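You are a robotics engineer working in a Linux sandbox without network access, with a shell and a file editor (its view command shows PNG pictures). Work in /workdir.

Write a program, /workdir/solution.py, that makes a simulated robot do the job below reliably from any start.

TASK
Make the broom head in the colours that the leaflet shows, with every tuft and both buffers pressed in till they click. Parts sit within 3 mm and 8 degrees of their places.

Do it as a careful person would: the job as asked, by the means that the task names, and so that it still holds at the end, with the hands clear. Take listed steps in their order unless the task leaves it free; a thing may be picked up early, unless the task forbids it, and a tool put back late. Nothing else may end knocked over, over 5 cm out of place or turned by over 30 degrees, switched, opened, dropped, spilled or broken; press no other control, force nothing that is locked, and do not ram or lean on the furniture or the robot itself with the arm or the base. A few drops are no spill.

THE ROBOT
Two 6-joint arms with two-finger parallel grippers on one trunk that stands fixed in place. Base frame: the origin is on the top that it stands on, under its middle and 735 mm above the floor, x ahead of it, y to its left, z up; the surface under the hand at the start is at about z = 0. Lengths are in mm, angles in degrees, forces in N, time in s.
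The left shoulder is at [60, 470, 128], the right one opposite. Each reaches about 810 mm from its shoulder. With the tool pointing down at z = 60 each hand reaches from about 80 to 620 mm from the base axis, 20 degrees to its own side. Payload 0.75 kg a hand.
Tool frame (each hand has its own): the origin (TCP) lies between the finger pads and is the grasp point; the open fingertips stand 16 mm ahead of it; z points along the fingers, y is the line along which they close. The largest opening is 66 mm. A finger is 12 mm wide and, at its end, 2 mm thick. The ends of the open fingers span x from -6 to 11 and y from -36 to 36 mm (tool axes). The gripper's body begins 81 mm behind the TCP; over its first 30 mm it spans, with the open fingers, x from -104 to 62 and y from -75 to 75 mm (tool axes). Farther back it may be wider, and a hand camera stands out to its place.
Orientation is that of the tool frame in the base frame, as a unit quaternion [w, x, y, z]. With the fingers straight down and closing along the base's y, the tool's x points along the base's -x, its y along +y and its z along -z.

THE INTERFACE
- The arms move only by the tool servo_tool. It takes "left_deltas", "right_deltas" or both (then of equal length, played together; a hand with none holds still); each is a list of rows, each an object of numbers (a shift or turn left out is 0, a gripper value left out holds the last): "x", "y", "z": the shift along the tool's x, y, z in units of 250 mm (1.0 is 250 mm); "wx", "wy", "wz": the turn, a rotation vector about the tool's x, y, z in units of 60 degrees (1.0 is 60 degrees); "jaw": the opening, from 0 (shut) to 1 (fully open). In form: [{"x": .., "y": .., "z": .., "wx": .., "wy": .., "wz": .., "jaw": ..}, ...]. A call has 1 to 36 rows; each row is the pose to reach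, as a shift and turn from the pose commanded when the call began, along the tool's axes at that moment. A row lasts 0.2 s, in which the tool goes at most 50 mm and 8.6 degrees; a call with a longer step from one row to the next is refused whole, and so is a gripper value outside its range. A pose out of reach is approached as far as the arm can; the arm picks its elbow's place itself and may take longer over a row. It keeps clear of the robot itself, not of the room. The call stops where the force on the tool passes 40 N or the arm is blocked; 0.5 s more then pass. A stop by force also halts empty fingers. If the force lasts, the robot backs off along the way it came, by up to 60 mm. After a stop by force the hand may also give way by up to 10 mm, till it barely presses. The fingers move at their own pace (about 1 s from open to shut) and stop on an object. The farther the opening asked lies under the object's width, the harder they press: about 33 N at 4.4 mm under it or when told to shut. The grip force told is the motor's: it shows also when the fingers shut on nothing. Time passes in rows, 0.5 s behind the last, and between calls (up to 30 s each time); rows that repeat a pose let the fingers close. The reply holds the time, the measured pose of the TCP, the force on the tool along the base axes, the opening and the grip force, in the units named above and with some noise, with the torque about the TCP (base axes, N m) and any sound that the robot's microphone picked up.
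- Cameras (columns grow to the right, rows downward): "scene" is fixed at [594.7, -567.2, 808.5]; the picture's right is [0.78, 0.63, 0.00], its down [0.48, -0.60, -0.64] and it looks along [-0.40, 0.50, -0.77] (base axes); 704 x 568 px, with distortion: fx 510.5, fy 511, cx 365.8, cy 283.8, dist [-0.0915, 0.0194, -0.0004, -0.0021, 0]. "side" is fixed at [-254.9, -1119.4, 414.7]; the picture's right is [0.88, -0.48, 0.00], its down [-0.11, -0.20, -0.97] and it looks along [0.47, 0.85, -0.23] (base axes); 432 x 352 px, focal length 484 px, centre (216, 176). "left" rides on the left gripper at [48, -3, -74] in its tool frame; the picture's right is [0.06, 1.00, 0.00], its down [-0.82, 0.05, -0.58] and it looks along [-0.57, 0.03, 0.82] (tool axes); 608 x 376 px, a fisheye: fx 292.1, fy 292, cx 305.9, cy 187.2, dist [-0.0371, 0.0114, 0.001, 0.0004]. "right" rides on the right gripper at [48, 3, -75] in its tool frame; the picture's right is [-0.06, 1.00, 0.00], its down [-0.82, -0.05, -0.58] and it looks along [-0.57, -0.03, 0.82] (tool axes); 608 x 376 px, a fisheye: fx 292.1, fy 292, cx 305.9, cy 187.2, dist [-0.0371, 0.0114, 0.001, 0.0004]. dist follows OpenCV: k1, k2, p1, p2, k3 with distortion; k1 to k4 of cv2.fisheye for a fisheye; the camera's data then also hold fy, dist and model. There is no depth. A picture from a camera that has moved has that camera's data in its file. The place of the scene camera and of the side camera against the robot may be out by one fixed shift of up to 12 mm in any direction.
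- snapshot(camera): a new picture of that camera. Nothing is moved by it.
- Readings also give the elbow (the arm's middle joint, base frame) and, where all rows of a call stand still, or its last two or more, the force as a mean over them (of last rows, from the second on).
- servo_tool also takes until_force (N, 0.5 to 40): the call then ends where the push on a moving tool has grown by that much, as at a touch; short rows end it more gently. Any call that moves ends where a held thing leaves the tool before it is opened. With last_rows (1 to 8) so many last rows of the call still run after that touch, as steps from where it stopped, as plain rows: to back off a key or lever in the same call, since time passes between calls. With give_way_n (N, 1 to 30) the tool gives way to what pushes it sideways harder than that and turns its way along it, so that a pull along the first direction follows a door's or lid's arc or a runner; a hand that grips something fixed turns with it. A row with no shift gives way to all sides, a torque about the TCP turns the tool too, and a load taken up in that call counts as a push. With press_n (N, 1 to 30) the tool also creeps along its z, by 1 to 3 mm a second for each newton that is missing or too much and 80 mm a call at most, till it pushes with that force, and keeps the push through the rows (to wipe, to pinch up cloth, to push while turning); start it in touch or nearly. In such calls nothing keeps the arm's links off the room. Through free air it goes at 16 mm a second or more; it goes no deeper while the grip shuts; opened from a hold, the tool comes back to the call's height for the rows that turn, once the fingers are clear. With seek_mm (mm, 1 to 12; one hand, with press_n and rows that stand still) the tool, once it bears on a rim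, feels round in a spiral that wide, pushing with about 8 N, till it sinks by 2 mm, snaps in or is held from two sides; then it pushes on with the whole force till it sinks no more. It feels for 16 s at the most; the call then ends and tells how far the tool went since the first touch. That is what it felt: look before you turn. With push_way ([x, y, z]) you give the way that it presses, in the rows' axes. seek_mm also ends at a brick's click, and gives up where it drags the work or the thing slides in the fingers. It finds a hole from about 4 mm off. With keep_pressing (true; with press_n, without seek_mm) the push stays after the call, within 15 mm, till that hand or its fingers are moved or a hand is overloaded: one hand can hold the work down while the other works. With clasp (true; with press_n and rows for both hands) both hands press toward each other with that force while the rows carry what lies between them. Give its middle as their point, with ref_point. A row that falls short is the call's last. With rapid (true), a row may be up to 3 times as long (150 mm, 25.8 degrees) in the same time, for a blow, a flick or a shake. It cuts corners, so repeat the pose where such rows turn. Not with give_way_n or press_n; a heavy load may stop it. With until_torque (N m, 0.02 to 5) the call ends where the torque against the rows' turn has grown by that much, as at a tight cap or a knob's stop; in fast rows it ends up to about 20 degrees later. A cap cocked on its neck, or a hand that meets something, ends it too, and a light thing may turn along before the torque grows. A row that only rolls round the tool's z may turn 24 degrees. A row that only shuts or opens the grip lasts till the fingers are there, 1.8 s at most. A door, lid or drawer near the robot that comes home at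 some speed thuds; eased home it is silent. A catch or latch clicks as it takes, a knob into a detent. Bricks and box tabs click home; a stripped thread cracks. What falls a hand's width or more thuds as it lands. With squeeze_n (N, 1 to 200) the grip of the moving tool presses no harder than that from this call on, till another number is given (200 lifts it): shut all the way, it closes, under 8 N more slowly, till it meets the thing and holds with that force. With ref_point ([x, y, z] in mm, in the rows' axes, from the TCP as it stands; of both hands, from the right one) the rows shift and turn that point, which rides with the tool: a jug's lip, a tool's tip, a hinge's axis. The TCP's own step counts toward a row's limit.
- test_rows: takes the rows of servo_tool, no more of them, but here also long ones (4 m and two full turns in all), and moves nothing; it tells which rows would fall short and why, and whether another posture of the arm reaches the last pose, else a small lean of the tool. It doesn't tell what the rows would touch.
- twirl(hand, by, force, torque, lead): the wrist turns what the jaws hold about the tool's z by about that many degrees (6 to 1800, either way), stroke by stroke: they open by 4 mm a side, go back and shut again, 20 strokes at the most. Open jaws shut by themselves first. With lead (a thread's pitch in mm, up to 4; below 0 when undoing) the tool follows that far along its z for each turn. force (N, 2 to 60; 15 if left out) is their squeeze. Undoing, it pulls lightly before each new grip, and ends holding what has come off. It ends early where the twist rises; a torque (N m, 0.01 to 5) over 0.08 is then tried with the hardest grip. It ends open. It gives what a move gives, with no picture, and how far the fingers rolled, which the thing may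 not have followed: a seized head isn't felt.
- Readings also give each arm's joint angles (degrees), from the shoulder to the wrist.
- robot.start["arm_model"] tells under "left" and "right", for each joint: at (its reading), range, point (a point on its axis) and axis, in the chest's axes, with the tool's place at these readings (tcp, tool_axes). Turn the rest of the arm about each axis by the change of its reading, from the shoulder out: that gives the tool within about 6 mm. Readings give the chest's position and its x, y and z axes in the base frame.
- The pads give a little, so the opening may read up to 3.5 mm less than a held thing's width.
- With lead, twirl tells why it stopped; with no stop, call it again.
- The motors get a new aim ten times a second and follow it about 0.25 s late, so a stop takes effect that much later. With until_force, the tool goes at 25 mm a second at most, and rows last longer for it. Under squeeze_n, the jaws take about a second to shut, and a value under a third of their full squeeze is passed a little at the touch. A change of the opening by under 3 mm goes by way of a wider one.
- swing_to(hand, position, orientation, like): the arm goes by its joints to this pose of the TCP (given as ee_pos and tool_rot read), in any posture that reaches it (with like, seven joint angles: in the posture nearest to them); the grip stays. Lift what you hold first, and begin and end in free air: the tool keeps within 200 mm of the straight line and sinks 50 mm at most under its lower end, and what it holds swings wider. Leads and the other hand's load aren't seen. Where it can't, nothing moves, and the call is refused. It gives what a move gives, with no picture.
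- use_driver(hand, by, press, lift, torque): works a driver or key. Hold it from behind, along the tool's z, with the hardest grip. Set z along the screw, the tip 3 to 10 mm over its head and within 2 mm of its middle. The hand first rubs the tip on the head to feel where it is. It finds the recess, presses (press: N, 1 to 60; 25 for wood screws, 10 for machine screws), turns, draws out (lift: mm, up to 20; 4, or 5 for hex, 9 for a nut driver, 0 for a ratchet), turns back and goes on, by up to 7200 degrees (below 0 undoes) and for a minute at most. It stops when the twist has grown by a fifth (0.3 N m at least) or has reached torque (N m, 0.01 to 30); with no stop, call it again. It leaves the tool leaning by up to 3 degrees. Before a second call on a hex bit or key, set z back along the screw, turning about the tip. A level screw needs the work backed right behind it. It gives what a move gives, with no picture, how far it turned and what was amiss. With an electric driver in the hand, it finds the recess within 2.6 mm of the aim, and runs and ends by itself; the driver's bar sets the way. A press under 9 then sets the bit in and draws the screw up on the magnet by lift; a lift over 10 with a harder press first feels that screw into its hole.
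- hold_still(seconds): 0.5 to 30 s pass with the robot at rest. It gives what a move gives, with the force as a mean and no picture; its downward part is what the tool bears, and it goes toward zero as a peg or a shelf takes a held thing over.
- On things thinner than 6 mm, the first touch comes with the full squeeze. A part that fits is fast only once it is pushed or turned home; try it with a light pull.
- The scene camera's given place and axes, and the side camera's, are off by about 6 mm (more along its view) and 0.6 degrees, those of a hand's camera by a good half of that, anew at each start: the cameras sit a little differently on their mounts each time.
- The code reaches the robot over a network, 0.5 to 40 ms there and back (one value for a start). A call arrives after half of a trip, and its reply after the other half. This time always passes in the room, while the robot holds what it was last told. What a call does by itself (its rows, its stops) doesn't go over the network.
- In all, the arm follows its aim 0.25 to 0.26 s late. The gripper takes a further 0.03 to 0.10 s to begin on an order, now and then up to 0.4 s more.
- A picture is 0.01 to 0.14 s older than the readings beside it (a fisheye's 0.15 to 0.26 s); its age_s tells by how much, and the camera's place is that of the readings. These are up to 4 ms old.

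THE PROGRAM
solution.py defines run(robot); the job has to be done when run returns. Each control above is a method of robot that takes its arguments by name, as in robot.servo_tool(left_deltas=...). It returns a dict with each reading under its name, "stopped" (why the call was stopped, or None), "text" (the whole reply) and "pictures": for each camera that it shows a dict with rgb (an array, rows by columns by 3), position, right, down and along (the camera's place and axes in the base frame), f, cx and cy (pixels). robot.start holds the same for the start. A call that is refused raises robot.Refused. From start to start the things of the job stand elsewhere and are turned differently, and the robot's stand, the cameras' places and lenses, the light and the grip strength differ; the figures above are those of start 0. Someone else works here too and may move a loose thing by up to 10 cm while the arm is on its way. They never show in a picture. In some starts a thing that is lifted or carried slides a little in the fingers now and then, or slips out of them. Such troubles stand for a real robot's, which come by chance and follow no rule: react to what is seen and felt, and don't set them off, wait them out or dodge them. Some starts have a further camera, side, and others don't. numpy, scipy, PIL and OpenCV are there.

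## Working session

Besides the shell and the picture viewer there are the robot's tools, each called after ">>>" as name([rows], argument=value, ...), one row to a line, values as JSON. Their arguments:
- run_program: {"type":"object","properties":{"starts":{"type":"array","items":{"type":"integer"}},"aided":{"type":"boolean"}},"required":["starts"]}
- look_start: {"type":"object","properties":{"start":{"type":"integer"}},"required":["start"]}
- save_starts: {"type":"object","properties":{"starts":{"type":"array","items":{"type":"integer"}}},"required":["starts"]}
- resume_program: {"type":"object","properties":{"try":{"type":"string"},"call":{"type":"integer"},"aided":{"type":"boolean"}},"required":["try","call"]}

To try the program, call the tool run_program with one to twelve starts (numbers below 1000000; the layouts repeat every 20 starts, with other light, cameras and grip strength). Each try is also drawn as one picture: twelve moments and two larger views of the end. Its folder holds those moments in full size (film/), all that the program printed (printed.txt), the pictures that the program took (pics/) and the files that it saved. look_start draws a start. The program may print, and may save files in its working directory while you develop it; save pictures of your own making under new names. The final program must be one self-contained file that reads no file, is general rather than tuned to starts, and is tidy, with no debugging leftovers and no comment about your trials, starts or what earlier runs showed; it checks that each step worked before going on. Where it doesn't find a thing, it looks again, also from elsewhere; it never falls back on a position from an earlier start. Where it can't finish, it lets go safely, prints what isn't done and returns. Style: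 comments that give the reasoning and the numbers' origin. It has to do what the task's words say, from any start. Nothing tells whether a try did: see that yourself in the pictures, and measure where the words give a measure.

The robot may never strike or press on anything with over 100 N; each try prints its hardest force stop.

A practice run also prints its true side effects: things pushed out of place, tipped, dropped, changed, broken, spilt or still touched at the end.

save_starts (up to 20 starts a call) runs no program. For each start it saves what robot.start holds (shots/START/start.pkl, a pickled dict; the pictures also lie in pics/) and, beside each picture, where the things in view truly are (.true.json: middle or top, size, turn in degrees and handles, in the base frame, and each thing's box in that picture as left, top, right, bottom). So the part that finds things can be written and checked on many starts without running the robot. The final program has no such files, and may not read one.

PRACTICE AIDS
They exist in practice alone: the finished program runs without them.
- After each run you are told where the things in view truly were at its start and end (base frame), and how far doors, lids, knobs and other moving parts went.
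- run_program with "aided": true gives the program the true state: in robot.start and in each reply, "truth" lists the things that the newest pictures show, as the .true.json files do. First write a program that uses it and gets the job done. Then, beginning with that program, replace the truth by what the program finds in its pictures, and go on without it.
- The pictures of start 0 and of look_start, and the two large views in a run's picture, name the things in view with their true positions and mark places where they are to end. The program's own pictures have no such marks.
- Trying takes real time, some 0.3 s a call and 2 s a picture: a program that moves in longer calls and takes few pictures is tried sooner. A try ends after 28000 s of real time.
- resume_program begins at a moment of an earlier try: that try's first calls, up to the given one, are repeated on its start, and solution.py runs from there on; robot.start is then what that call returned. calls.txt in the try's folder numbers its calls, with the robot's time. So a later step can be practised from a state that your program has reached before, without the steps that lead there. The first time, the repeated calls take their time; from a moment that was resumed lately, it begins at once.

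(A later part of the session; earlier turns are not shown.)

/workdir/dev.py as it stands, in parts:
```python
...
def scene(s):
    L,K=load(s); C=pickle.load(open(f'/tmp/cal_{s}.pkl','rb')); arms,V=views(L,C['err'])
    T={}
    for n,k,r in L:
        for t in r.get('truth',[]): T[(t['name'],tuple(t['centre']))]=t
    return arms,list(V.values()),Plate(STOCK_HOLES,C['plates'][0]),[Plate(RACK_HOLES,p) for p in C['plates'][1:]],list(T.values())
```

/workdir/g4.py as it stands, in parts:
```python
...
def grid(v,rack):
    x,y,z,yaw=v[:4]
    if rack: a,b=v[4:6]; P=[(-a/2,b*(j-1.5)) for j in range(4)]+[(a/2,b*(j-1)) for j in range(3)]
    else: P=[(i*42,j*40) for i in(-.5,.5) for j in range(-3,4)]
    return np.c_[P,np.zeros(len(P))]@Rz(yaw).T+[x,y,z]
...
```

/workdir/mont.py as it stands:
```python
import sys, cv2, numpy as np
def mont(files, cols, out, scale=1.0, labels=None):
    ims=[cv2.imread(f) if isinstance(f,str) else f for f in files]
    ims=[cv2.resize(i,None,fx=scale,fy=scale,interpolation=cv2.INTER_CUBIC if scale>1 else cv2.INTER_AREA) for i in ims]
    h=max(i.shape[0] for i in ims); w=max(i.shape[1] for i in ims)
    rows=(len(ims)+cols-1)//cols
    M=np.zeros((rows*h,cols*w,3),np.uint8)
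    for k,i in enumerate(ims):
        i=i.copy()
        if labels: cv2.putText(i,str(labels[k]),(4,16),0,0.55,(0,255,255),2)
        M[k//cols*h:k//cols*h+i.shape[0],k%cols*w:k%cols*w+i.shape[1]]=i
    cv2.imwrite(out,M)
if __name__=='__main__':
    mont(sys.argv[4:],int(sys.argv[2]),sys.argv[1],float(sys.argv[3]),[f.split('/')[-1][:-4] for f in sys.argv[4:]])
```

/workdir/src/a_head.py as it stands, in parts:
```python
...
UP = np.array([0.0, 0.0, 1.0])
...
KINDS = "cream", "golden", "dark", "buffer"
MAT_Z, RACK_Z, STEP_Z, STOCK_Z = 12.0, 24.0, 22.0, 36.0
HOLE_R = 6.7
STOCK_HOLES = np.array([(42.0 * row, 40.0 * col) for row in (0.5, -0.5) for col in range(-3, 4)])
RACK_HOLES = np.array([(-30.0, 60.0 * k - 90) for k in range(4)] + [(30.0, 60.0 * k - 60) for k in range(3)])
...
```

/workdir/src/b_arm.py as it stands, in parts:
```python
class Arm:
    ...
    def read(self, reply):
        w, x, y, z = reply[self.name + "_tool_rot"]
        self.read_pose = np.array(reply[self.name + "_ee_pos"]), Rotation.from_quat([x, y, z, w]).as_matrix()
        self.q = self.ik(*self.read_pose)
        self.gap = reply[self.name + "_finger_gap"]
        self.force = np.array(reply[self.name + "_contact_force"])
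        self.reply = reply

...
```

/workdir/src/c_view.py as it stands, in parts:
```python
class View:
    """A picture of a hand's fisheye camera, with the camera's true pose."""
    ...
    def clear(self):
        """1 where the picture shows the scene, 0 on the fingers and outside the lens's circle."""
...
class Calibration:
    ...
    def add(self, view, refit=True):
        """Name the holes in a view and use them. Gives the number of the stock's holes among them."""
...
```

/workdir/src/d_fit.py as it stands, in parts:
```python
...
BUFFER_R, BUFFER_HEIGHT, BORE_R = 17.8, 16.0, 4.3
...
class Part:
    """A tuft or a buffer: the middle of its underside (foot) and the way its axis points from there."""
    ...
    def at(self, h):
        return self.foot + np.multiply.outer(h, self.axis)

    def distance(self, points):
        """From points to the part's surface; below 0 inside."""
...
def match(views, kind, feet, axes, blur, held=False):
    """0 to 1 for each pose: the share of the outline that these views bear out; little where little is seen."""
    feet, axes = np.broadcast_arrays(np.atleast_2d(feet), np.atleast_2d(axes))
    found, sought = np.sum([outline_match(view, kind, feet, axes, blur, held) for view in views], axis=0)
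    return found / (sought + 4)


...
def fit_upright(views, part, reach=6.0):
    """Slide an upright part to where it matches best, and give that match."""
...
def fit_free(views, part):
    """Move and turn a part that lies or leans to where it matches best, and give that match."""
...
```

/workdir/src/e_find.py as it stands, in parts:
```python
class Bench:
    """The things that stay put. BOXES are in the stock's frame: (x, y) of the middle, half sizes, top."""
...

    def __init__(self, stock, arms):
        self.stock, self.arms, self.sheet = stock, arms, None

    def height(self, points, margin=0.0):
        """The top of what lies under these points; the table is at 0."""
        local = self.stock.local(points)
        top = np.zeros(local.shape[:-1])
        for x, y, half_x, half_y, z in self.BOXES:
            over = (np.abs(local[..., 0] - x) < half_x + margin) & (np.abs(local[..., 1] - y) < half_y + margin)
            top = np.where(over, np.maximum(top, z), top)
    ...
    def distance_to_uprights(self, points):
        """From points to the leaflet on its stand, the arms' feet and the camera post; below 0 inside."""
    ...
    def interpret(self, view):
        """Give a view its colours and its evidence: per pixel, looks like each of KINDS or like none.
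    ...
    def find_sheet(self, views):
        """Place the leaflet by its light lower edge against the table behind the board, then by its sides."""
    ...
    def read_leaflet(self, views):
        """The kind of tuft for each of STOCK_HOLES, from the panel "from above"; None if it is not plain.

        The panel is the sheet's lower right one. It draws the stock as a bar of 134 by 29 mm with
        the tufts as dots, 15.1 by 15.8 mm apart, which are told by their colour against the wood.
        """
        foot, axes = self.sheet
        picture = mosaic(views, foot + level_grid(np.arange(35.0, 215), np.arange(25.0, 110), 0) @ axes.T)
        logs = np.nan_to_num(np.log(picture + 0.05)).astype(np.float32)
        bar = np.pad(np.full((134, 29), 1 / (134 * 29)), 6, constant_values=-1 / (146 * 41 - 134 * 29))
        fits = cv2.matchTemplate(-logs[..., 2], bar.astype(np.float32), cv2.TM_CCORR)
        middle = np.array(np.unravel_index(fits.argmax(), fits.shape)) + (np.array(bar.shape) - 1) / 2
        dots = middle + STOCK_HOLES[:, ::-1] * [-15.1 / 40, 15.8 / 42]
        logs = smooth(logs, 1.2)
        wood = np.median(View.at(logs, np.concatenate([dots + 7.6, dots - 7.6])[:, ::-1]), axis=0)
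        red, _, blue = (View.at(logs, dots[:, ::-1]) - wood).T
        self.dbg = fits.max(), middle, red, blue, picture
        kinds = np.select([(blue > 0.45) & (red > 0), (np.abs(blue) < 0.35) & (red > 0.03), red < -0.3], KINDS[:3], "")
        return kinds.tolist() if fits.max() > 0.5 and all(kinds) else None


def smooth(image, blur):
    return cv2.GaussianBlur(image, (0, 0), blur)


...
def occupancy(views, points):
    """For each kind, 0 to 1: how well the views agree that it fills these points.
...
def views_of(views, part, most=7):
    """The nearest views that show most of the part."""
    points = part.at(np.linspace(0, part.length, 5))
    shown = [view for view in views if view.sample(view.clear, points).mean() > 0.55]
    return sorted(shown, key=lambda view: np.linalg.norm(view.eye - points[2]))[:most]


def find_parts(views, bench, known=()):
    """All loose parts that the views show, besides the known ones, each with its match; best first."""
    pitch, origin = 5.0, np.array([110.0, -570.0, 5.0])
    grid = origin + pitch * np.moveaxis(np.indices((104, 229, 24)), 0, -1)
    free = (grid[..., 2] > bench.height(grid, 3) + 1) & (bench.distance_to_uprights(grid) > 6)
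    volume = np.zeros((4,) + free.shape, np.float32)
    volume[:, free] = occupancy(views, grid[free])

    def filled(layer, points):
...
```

View /workdir/v/a.png

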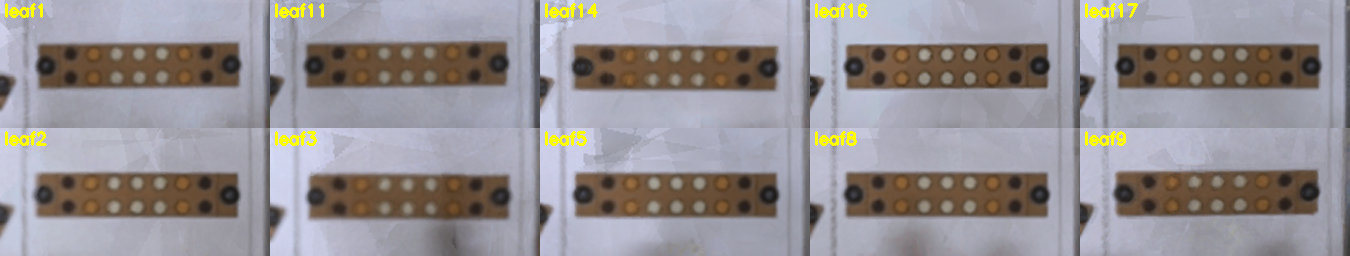

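```bash
cd /workdir && python3 - <<'E'
s=open('/workdir/src/e_find.py').read()
a=s.index("        logs = smooth(logs, 1.2)"); b=s.index("def smooth(")
s=s[:a]+'''        dot, left, right = (View.at(smooth(logs, 1.0), (dots + [shift, 0])[:, ::-1]) for shift in (0, -7.5, 7.5))
        red, _, blue = (dot - (left + right) / 2).T
        self.dbg = fits.max(), middle, red, blue, picture
        kinds = np.select([(blue > 0.35) & (red > 0), (blue < 0.2) & (red > -0.05), red < -0.25], KINDS[:3], "")
        return kinds.tolist() if fits.max() > 0.5 and all(kinds) else None


'''+s[b:]
s=s.replace('''    def __init__(self, stock, arms):
        self.stock, self.arms, self.sheet = stock, arms, None
''','''    def __init__(self, stock, arms):
        self.stock, self.arms, self.sheet = stock, arms, None

    @property
    def seats(self):
        """Where the tip of a peg rests in each hole: the stock's 14, then the racks', which go through."""
        racks = [np.c_[RACK_HOLES + rack, np.full(7, MAT_Z - STOCK_Z)] for rack in self.BOXES[1:3, :2]]
        return self.stock.at(np.concatenate([np.c_[STOCK_HOLES, np.full(14, -HOLE_DEPTH)]] + racks))
''')
a=s.index("def find_parts(")
s=s[:a]+'''class Search:
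    """Finds loose parts in a set of views: the occupancy proposes poses, and their outlines decide."""

    PITCH, ORIGIN = 5.0, np.array([110.0, -570.0, 5.0])     # the grid covers the board and a hand's width round it

    def __init__(self, views, bench, known):
        self.views, self.bench = views, bench
        self.grid = self.ORIGIN + self.PITCH * np.moveaxis(np.indices((104, 229, 24)), 0, -1)
        free = (self.grid[..., 2] > bench.height(self.grid, 3) + 1) & (bench.distance_to_uprights(self.grid) > 6)
        self.volume = np.zeros((4,) + free.shape, np.float32)
        self.volume[:, free] = occupancy(views, self.grid[free])
        for part in known:
            self.erase(part)

    def filled(self, kind, points):
        cells = np.moveaxis((points - self.ORIGIN) / self.PITCH, -1, 0)
        return ndimage.map_coordinates(self.volume[KINDS.index(kind)], cells, order=1)

    def fill(self, part):
        return self.filled(part.kind, part.at(np.linspace(0.4, 0.9, 6) * part.length)).mean()

    def erase(self, part):
        middle = ((part.at(part.length / 2) - self.ORIGIN) / self.PITCH).astype(int)
        near = tuple(slice(max(0, k - 14), k + 15) for k in middle)
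        self.volume[(slice(None),) + near] *= part.distance(self.grid[near]) > 6

    def upright(self, kind):
        """Parts that stand on what is under them, or in a hole there."""
        floor = self.grid[:, :, 0] * [1, 1, 0]
        floor[..., 2] = self.bench.height(floor)
        if kind == "buffer":        # a black disc with none around it
            r = self.PITCH * np.hypot(*np.mgrid[-6:7, -6:7])
            disc, around = r < 15, (r > 24) & (r < 32)
            signs = ndimage.convolve(self.filled(kind, floor + 11 * UP), disc / disc.sum() - around / around.sum())
        else:
            signs = smooth(np.mean([self.filled(kind, floor + h * UP) for h in range(30, 67, 9)], axis=0), 0.7)
        for place in peaks(signs, 7, 0.3)[:12]:
            x, y, z = floor[place]
            heights = {z, float(self.bench.height(floor[place], 6)), float(self.bench.height(floor[place], -6))}
            if kind != "buffer":
                heights |= {seat[2] for seat in self.bench.seats if math.dist(seat[:2], (x, y)) < 8}
            parts = [Part(kind, (x, y, z)) for z in heights]
            views = views_of(self.views, parts[0])
            if len(views) >= 2:
                yield max(((fit_upright(views, part), part) for part in parts), key=lambda found: found[0])

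    def tilted(self, kind):
        """Parts at any angle through the densest spots that are left."""
        n = np.arange(400)
        z = 1 - 1.4 * (n + 0.5) / len(n)        # a spiral of directions, down to 24 degrees under the level
        axes = np.c_[np.sqrt(1 - z * z) * np.cos(2.4 * n), np.sqrt(1 - z * z) * np.sin(2.4 * n), z]
        for cell in peaks(ndimage.gaussian_filter(self.volume[KINDS.index(kind)], 1.0), 7, 0.3)[:10]:
            if kind == "buffer":
                ways = axes[z > -0.1][::2]
                feet = self.grid[cell] - ways * BUFFER_HEIGHT / 2
            else:
                ways = np.tile(axes, (6, 1))
                feet = self.grid[cell] - ways * np.repeat(np.arange(28, 74, 9), len(n))[:, None]
                sign = np.mean([self.filled(kind, feet + h * ways) for h in range(27, 76, 8)], axis=0)
                sunk = np.any([p[:, 2] < self.bench.height(p, -5) for p in (feet + 5 * ways, feet + 75 * ways)], axis=0)
                best = np.argsort(sunk - sign)[:150]
                feet, ways = feet[best], ways[best]
            views = views_of(self.views, Part(kind, feet[0], ways[0]))
            if len(views) >= 2:
                order = np.argsort(-match(views, kind, feet, ways, 2.0))
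                # Which end is the head shows only in the details, so the best pose each way round is refined.
                for k in {order[0], order[(ways[order] @ ways[order[0]] < 0).argmax()]}:
                    part = Part(kind, feet[k], ways[k])
                    yield fit_free(views, part), part

    def parts(self, wanted):
        """The best parts, as many of each kind as wanted at the most."""
        found, doubtful = [], []

        def take(candidates, least):
            for quality, part in sorted(candidates, key=lambda candidate: -candidate[0]):
                DBG.append((quality, self.fill(part), part))
                if quality > least and self.fill(part) > 0.2 and sum(p.kind == part.kind for p in found) < wanted[part.kind]:
                    found.append(part)
                    self.erase(part)
                else:
                    doubtful.append((quality, part))

        take([candidate for kind in KINDS if wanted[kind] for candidate in self.upright(kind)], 0.7)
        short = [kind for kind in KINDS if sum(part.kind == kind for part in found) < wanted[kind]]
        take(doubtful + [candidate for kind in short for candidate in self.tilted(kind)], 0.5)
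        return found


def peaks(values, width, least):
    """Indices of the local maxima above least, highest first."""
    found = np.argwhere((values == ndimage.maximum_filter(values, width)) & (values > least))
    return sorted(map(tuple, found), key=lambda index: -values[index])
DBG=[]
'''
open('/workdir/src/e_find.py','w').write(s)
s=open('/workdir/src/a_head.py').read()
s=s.replace("HOLE_R = 6.7","HOLE_R, HOLE_DEPTH = 6.7, 14.0")
open('/workdir/src/a_head.py','w').write(s)
s=open('/workdir/src/d_fit.py').read()
s=s.replace('''"""0 to 1 for each pose: the share of the outline that these views bear out; little where little is seen."""''','''"""For each pose, how well the views bear out its outline: about 1 for a true one, little where little is seen."""''')
s=s.replace("    return found / (sought + 4)\n","    return found / (sought + 4) / (0.36 if kind == \"cream\" else 0.55)     # cream has faint edges on the board\n")
open('/workdir/src/d_fit.py','w').write(s)
E
cat > m12.py <<'E'
from dev import *
import time,sys,dev
for s in sys.argv[1:]:
    arms,V,st,racks,T=scene(s if '_' in s else f'009_start{s}'); B=Bench(st,list(arms.values())); t=time.time()
    for v in V: B.interpret(v)
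    B.find_sheet(V); r=B.read_leaflet(V); t1=time.time(); f,m,red,blue,pic=B.dbg
    print(s,r and ''.join(k[0] for k in r),'| red',np.sort(red)[[3,4,7,8]],'blue',np.sort(blue)[[7,8]],end=' ')
    dev.DBG.clear(); P=Search(V,B,[]).parts(dict(cream=6,golden=4,dark=4,buffer=2)); print('time',round(time.time()-t1,1)); TP={}; used=set(); D=[]; FP={}
    seen=set()
    for q,f,p in dev.DBG:
        if id(p) in seen: continue
        seen.add(id(p))
        c=p.at(p.length/2); d=[np.linalg.norm(c-t['centre']) if p.kind in t['name'] else 999 for t in T]; k=np.argmin(d)
        if p in P:
            if d[k]>14: print('   FALSE',p.kind,p.foot.round(),p.axis,np.array([q,f])); continue
            TP.setdefault(p.kind,[]).append([q,f]); used.add(k)
            if p.axis[2]<1 or T[k]['tilt']: print('   tilted',p.kind,c-T[k]['centre'],p.foot,p.axis,round(np.degrees(np.arccos(p.axis[2]))),T[k]['tilt'],np.array([q,f]))
            else: D.append((p.kind,c,np.array(T[k]['centre'])))
        elif d[k]>14 and f>.2: FP[p.kind]=max(FP.get(p.kind,0),round(float(q),2))
    A=np.array([np.r_[t[:2],1] for _,c,t in D]); Y=np.array([c[:2] for _,c,t in D]); R=Y-A@np.linalg.lstsq(A,Y,rcond=None)[0]
    print('   ',*[(k,np.min(x,0).round(2).tolist()) for k,x in TP.items()],'false',FP,'err',np.linalg.norm(R,axis=1).max().round(1),max(abs(c[2]-t[2]) for _,c,t in D),'missed',[(t['name'],t['tilt']) for k,t in enumerate(T) if k not in used])
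    pickle.dump(([(p.kind,p.foot,p.axis) for p in P],B.sheet,st.place),open(f'/tmp/parts{s}.pkl','wb'))
E
(python3 m12.py 1 2 3 5 8 > /tmp/o1 & python3 m12.py 9 11 14 16 17 > /tmp/o2; wait); cat /tmp/o1 /tmp/o2
```

```text
1 dgcccgddgcccgd | red [-0.69  0.21  0.26  0.33] blue [-0.05  0.72] time 8.5
   tilted dark [-2.25 -5.05  0.  ] [ 324.75 -201.05   12.  ] [0. 0. 1.] 0 1 [0.91 0.8 ]
    ('cream', [0.85, 0.5]) ('dark', [0.91, 0.8]) ('buffer', [1.04, 0.5]) ('golden', [0.86, 0.89]) false {'buffer': 0.33, 'cream': 0.27, 'dark': 0.21} err 0.8 0.0 missed []
2 dgcccgddgcccgd | red [-0.65  0.2   0.26  0.34] blue [-0.01  0.73] time 22.3
   tilted golden [3.19 0.18 0.53] [ 469.56 -304.73    5.12] [ 0.99 -0.    0.14] 82 86 [1.03 0.85]
   tilted cream [7.05 4.49 2.14] [329.52 424.11   3.71] [-0.04  0.81  0.59] 54 58 [0.89 0.61]
    ('buffer', [0.88, 0.69]) ('cream', [0.8, 0.61]) ('dark', [0.71, 0.89]) ('golden', [0.83, 0.85]) false {'cream': 0.48, 'golden': 0.51, 'buffer': 0.34} err 0.7 0.0 missed []
3 dgcccgddgcccgd | red [-0.53  0.13  0.23  0.28] blue [-0.03  0.6 ] time 18.8
   tilted golden [-2.69 -3.11 -0.34] [ 301.62 -345.35    5.97] [-0.06 -0.99  0.09] 85 86 [1.08 0.84]
    ('buffer', [0.97, 0.67]) ('dark', [0.92, 0.9]) ('golden', [0.89, 0.84]) ('cream', [0.75, 0.31]) false {'cream': 0.34, 'buffer': 0.31, 'golden': 0.58} err 0.7 0.0 missed []
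5 dgcccgddgcccgd | red [-0.68  0.22  0.25  0.34] blue [-0.    0.75] time 11.2
    ('buffer', [0.96, 0.54]) ('dark', [0.78, 0.81]) ('golden', [0.79, 0.89]) ('cream', [0.79, 0.38]) false {'buffer': 0.37, 'dark': 0.25, 'cream': 0.16} err 0.9 0.0 missed []
8 dgcccgddgcccgd | red [-0.73  0.23  0.25  0.33] blue [-0.06  0.73] time 10.2
   tilted dark [ 1.31  0.54 -0.09] [467.64 344.1    4.76] [0.99 0.01 0.13] 83 86 [0.91 0.88]
    ('buffer', [1.05, 0.82]) ('dark', [0.75, 0.7]) ('golden', [0.79, 0.84]) ('cream', [0.84, 0.59]) false {'buffer': 0.36, 'dark': 0.27, 'cream': 0.21} err 0.9 0.0 missed []
9 dgcccgddgcccgd | red [-0.69  0.21  0.22  0.31] blue [-0.04  0.71] time 9.8
   tilted golden [ 1.75 -1.85  0.  ] [ 277.75 -154.85   12.  ] [0. 0. 1.] 0 1 [1.06 0.96]
    ('golden', [0.88, 0.89]) ('dark', [0.84, 0.74]) ('buffer', [0.97, 0.68]) ('cream', [0.86, 0.5]) false {'buffer': 0.35, 'cream': 0.26} err 0.7 0.0 missed []
11 dgcccgddgcccgd | red [-0.69  0.19  0.23  0.27] blue [-0.03  0.66] time 18.3
   FALSE cream [562.  46.  26.] [-0.12  0.84  0.54] [0.84 0.28]
    ('dark', [0.83, 0.88]) ('cream', [0.83, 0.46]) ('golden', [0.99, 0.9]) ('buffer', [0.93, 0.78]) false {'buffer': 0.35, 'cream': 0.73} err 0.7 0.0 missed [('cream tuft', 86)]
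14 dgcccgddgcccgd | red [-0.62  0.22  0.25  0.34] blue [-0.02  0.74] time 7.0
    ('cream', [0.75, 0.41]) ('golden', [0.91, 0.95]) ('buffer', [1.06, 0.68]) ('dark', [0.79, 0.85]) false {'buffer': 0.32, 'cream': 0.26} err 0.9 0.0 missed []
16 dgcccgddgcccgd | red [-0.71  0.24  0.25  0.35] blue [0.   0.74] time 17.6
   tilted dark [-3.98  1.53 -0.26] [ 315.1  -389.54    7.54] [ 0.02 -1.    0.06] 87 86 [1.01 0.56]
    ('cream', [0.86, 0.52]) ('buffer', [1.12, 0.84]) ('golden', [0.92, 0.85]) ('dark', [0.96, 0.56]) false {'buffer': 0.37, 'dark': 0.44} err 1.0 0.0 missed []
17 dgcccgddgcccgd | red [-0.75  0.24  0.26  0.34] blue [-0.06  0.75] time 18.4
   FALSE cream [371. 444.  59.] [ 0.14 -0.78 -0.61] [0.86 0.45]
    ('buffer', [1.08, 0.59]) ('golden', [0.98, 0.93]) ('cream', [0.71, 0.56]) ('dark', [0.95, 0.77]) false {'cream': 0.74, 'buffer': 0.4} err 0.7 0.0 missed [('cream tuft', 64)]
```

```bash
cd /workdir && ls && wc -l src/*.py && cat src/a_head.py src/b_arm.py
```

```text
cam.py
dev.py
e1.py
e2.py
e3.py
e4.py
e5.py
e6.py
e_cal.py
f1.py
f2.py
g1.py
g2.py
g3.py
g4.py
g5.py
g6.py
kin.py
m1.py
m10.py
m11.py
m12.py
m2.py
m3.py
m4.py
m5.py
m6.py
m7.py
m7g.py
m8.py
m9.py
mk.sh
mont.py
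pics
recal.py
runs
shots
solution.py
src
start0
state0.pkl
t1.py
t2.py
v
xlib.py
   58 src/a_head.py
  172 src/b_arm.py
  220 src/c_view.py
  154 src/d_fit.py
   27 src/dbg.py
  232 src/e_find.py
  863 total
import math
from functools import cached_property

import cv2
import numpy as np
from scipy import ndimage
from scipy.optimize import least_squares
from scipy.spatial.transform import Rotation

UP = np.array([0.0, 0.0, 1.0])
DOWN = np.diag([-1.0, 1.0, -1.0])       # the tool pointing down, closing along the base's y

# The work, in mm, as the hand cameras measure it.
KINDS = "cream", "golden", "dark", "buffer"
MAT_Z, RACK_Z, STEP_Z, STOCK_Z = 12.0, 24.0, 22.0, 36.0
HOLE_R, HOLE_DEPTH = 6.7, 14.0
STOCK_HOLES = np.array([(42.0 * row, 40.0 * col) for row in (0.5, -0.5) for col in range(-3, 4)])
RACK_HOLES = np.array([(-30.0, 60.0 * k - 90) for k in range(4)] + [(30.0, 60.0 * k - 60) for k in range(3)])


class Trouble(Exception):
    """A step did not work."""


def unit(v):
    return np.asarray(v, float) / (np.linalg.norm(v) + 1e-12)


def turn(rotvec):
    """The matrix of a rotation vector in degrees."""
    return cv2.Rodrigues(np.radians(np.asarray(rotvec, float)))[0]


def rotvec(matrix):
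    return Rotation.from_matrix(matrix).as_rotvec(degrees=True)


def rx(a):
    return turn([a, 0, 0])


def ry(a):
    return turn([0, a, 0])


def rz(a):
    return turn([0, 0, a])


def heading(v):
    return math.degrees(math.atan2(v[1], v[0]))


def attitude(yaw, lean=0.0):
    """The tool pointing down with its camera looking toward yaw, the fingers leaning that way by lean."""
    return rz(yaw) @ ry(-lean) @ DOWN


class Arm:
    """One arm: its kinematics, what its readings are off by, and moves that allow for its friction.

    Joint angles here are the six of a plain elbow arm with a ball wrist. A pose is a true one,
    that is, corrected by self.error, unless it is called read or commanded.
    """

    WRIST_TO_TOOL = np.array([[0, 0, 1.0], [0, 1, 0], [-1, 0, 0]])
    # A joint comes to rest this many degrees short of its command, whichever way it last went.
    FRICTION = np.array([0.2, 0.5, 0.4, 0.12, 0.1, 0.25])

    def __init__(self, robot, name):
        self.robot, self.name = robot, name
        self.side = 1 if name == "left" else -1
        model = robot.start["arm_model"][name]
        points = np.array(model["point"])
        self.shoulder = robot.start["chest position"] + points[1] @ np.array(robot.start["chest axes"])
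        self.links = np.linalg.norm(np.diff([points[1], points[3], points[5], model["tcp"]], axis=0), axis=1)
        # Six joint zeros, the camera's shift and turn on its mount, two joints' flex, the shoulder's shift.
        self.error = np.zeros(17)
        self.sag = np.array([0, -0.8, -0.6, 0, 0, 0.0])     # middle of the friction band; follows the readings
        self.board_colour = np.float32([150, 135, 105])     # as this arm's camera last saw it
        self.read(robot.start)
        self.command = self.read_pose
        self.jaw = self.gap

    def read(self, reply):
        w, x, y, z = reply[self.name + "_tool_rot"]
        self.read_pose = np.array(reply[self.name + "_ee_pos"]), Rotation.from_quat([x, y, z, w]).as_matrix()
        self.q = self.ik(*self.read_pose)
        self.gap = reply[self.name + "_finger_gap"]
        self.force = np.array(reply[self.name + "_contact_force"])
        self.reply = reply

    def chain(self, q):
        """Elbow, wrist, TCP and the tool's axes at these joint angles."""
        upper = rz(q[0]) @ ry(q[1])
        fore = upper @ ry(q[2])
        hand = fore @ rx(q[3]) @ ry(q[4]) @ rx(q[5])
        elbow = self.shoulder + upper[:, 0] * self.links[0]
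        wrist = elbow + fore[:, 0] * self.links[1]
        return elbow, wrist, wrist + hand[:, 0] * self.links[2], hand @ self.WRIST_TO_TOOL

    def fk(self, q):
        return self.chain(q)[2:]

    def ik(self, p, axes):
        """Elbow-up joint angles for a pose; beyond reach, those of the stretched arm."""
        a, b, c = self.links
        w = p - axes[:, 2] * c - self.shoulder
        r, d = math.hypot(w[0], w[1]), np.linalg.norm(w)
        upper = math.atan2(w[2], r) + math.acos(min(1.0, (d * d + a * a - b * b) / (2 * d * a)))
        fore = math.atan2(w[2] - a * math.sin(upper), r - a * math.cos(upper))
        m = (rz(heading(w)) @ ry(-math.degrees(fore))).T @ axes @ self.WRIST_TO_TOOL.T
        s = 1.0 if m[2, 0] <= 0 else -1.0       # of the two wrists, the one with the forearm rolled less
        wrist = (math.atan2(s * m[1, 0], -s * m[2, 0]), s * math.acos(np.clip(m[0, 0], -1, 1)),
                 math.atan2(s * m[0, 1], s * m[0, 2]))
        return np.r_[heading(w), np.degrees([-upper, upper - fore, *wrist])]

    def offsets(self, q, error):
        """True joint angles less read ones: fixed zeros, and flex that grows with the lever of the load."""
        lever = math.cos(math.radians(q[1])), math.cos(math.radians(q[1] + q[2] + q[4]))
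        return error[:6] + [0, error[12] * lever[0], 0, 0, error[13] * lever[1], 0]

    def true_pose(self, q, error):
        p, axes = self.fk(q + self.offsets(q, error))
        return p + error[14:], axes

    @property
    def pose(self):
        return self.true_pose(self.q, self.error)

    def aim(self, p, axes):
        """The joint readings at which the tool truly has this pose."""
        q = self.ik(p - self.error[14:], axes)
        return q - self.offsets(q, self.error)

    def reaches(self, p, axes, bend=20.0):
        """In reach with the elbow bent by that much, and some degrees inside the joints' ranges."""
        q = self.aim(p, axes)
        return bend < q[2] < 155 and q[1] > -140 and abs(q[0]) < 150 and -95 < q[4] < 121 and abs(q[5]) < 165

    def servo(self, poses, jaws, **options):
        """Play commanded poses as rows, in as many calls as they need."""
        reply = None
        while poses:
            p0, axes0 = self.command
            rows = []
            for (p, axes), jaw in zip(poses[:36], jaws):
                spin = rotvec(axes0.T @ axes)
                if rows and np.linalg.norm(spin) > 160:
                    break
                row = dict(zip(("x", "y", "z", "wx", "wy", "wz"), np.r_[axes0.T @ (p - p0) / 250, spin / 60].tolist()))
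                if jaw is not None:
                    row["jaw"] = float(np.clip(jaw / 66, 0, 1))
                    self.jaw = jaw
                rows.append(row)
            reply = self.robot.servo_tool(**{self.name + "_deltas": rows}, **options)
            self.read(reply)
            self.command = poses[len(rows) - 1]
            if reply["stopped"]:
                break
            poses, jaws = poses[len(rows):], jaws[len(rows):]
        return reply

    def move(self, *waypoints, jaw=None, step=35.0, rest=0, **options):
        """Go in straight lines through true poses (p, axes); jaw is the opening in mm."""
        path, q0, p0 = [], self.q, self.pose[0]
        for p, axes in waypoints:
            q1 = self.aim(p, axes)
            spin = abs(q1[1] + q1[2] + q1[4] - q0[1] - q0[2] - q0[4]) + abs(q1[3] - q0[3]) + abs(q1[0] - q1[5] - q0[0] + q0[5])
            n = max(1, math.ceil(max(np.linalg.norm(p - p0) / step, spin / 6.5)))
            for t in np.arange(1, n + 1) / n:
                # Blending the joints turns the hand the way that its wrist can go.
                path.append(self.aim(p0 + t * (p - p0), self.true_pose(q0 + t * (q1 - q0), self.error)[1]))
            q0, p0 = q1, np.asarray(p, float)
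        before, lead = self.q, self.ik(*self.command) - self.q
        poses = []
        for q in path:
            # Each joint's command leads by its friction; a joint that has hardly to move keeps its lead.
            share = np.minimum(1, np.abs(q - before) / 0.12)
            lead = lead + share * (self.sag + np.sign(q - before) * self.FRICTION - lead)
            poses.append(self.fk(q + lead))
            before, last = q, q - before
        poses = self.in_small_steps(poses) + poses[-1:] * rest
        start = self.q
        reply = self.servo(poses, [jaw] * len(poses), **options)
        if not reply["stopped"]:
            lag = self.ik(*self.command) - self.q
            moved = (np.abs(self.q - start) > 0.1) & (np.abs(last) > 0.1)
            seen = np.where(moved, lag - np.sign(last) * self.FRICTION,
                            np.clip(self.sag, lag - self.FRICTION, lag + self.FRICTION))
            self.sag = np.clip(seen, [-0.4, -2.2, -1.5, -0.5, -0.5, -0.5], [0.4, 0.3, 0.4, 0.5, 0.5, 0.5])
        return reply

    def in_small_steps(self, poses):
        """Split steps that are longer than a row may be (50 mm, 8.6 degrees)."""
        out, (p0, axes0) = [], self.command
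        for p, axes in poses:
            spin = rotvec(axes0.T @ axes)
            n = max(1, math.ceil(max(np.linalg.norm(p - p0) / 48, np.linalg.norm(spin) / 8.3)))
            out += [(p0 + (p - p0) * k / n, axes0 @ turn(spin * k / n)) for k in range(1, n + 1)]
            p0, axes0 = p, axes
        return out

    def settle(self, p, axes, point=(0, 0, 0), across=0.6, height=1.5, tries=5):
        """Correct in small moves till a point that rides with the tool is where this pose puts it."""
        for k in range(tries + 1):
            now_p, now_axes = self.pose
            miss = now_p + now_axes @ point - p - axes @ point
            if k == tries or (np.linalg.norm(miss[:2]) < across and abs(miss[2]) < height):
                return miss
            self.move((p, axes), rest=1)

    def grip(self, opening, rows=3, **options):
        return self.servo([self.command] * rows, [opening] * rows, **options)

    def swing(self, p, axes):
        """Go by the joints. As the pose is an absolute one, the command is known again afterwards."""
        q = self.aim(p, axes)
        p, axes = self.fk(q + self.sag)
        x, y, z, w = Rotation.from_matrix(axes).as_quat().tolist()
        like = np.array([-self.side * q[0], q[1] + 78.8, 0, q[2] + 11.2, -self.side * q[3], q[4], -self.side * q[5]])
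        self.read(self.robot.swing_to(hand=self.name, position=p.tolist(), orientation=[w, x, y, z], like=like.tolist()))
        self.command = p, axes

    def look(self):
        """A picture is up to 0.26 s old, so the arm first stands still."""
        self.read(self.robot.hold_still(seconds=0.5))
        return View(self, self.robot.snapshot(camera=self.name)["pictures"][self.name])
```

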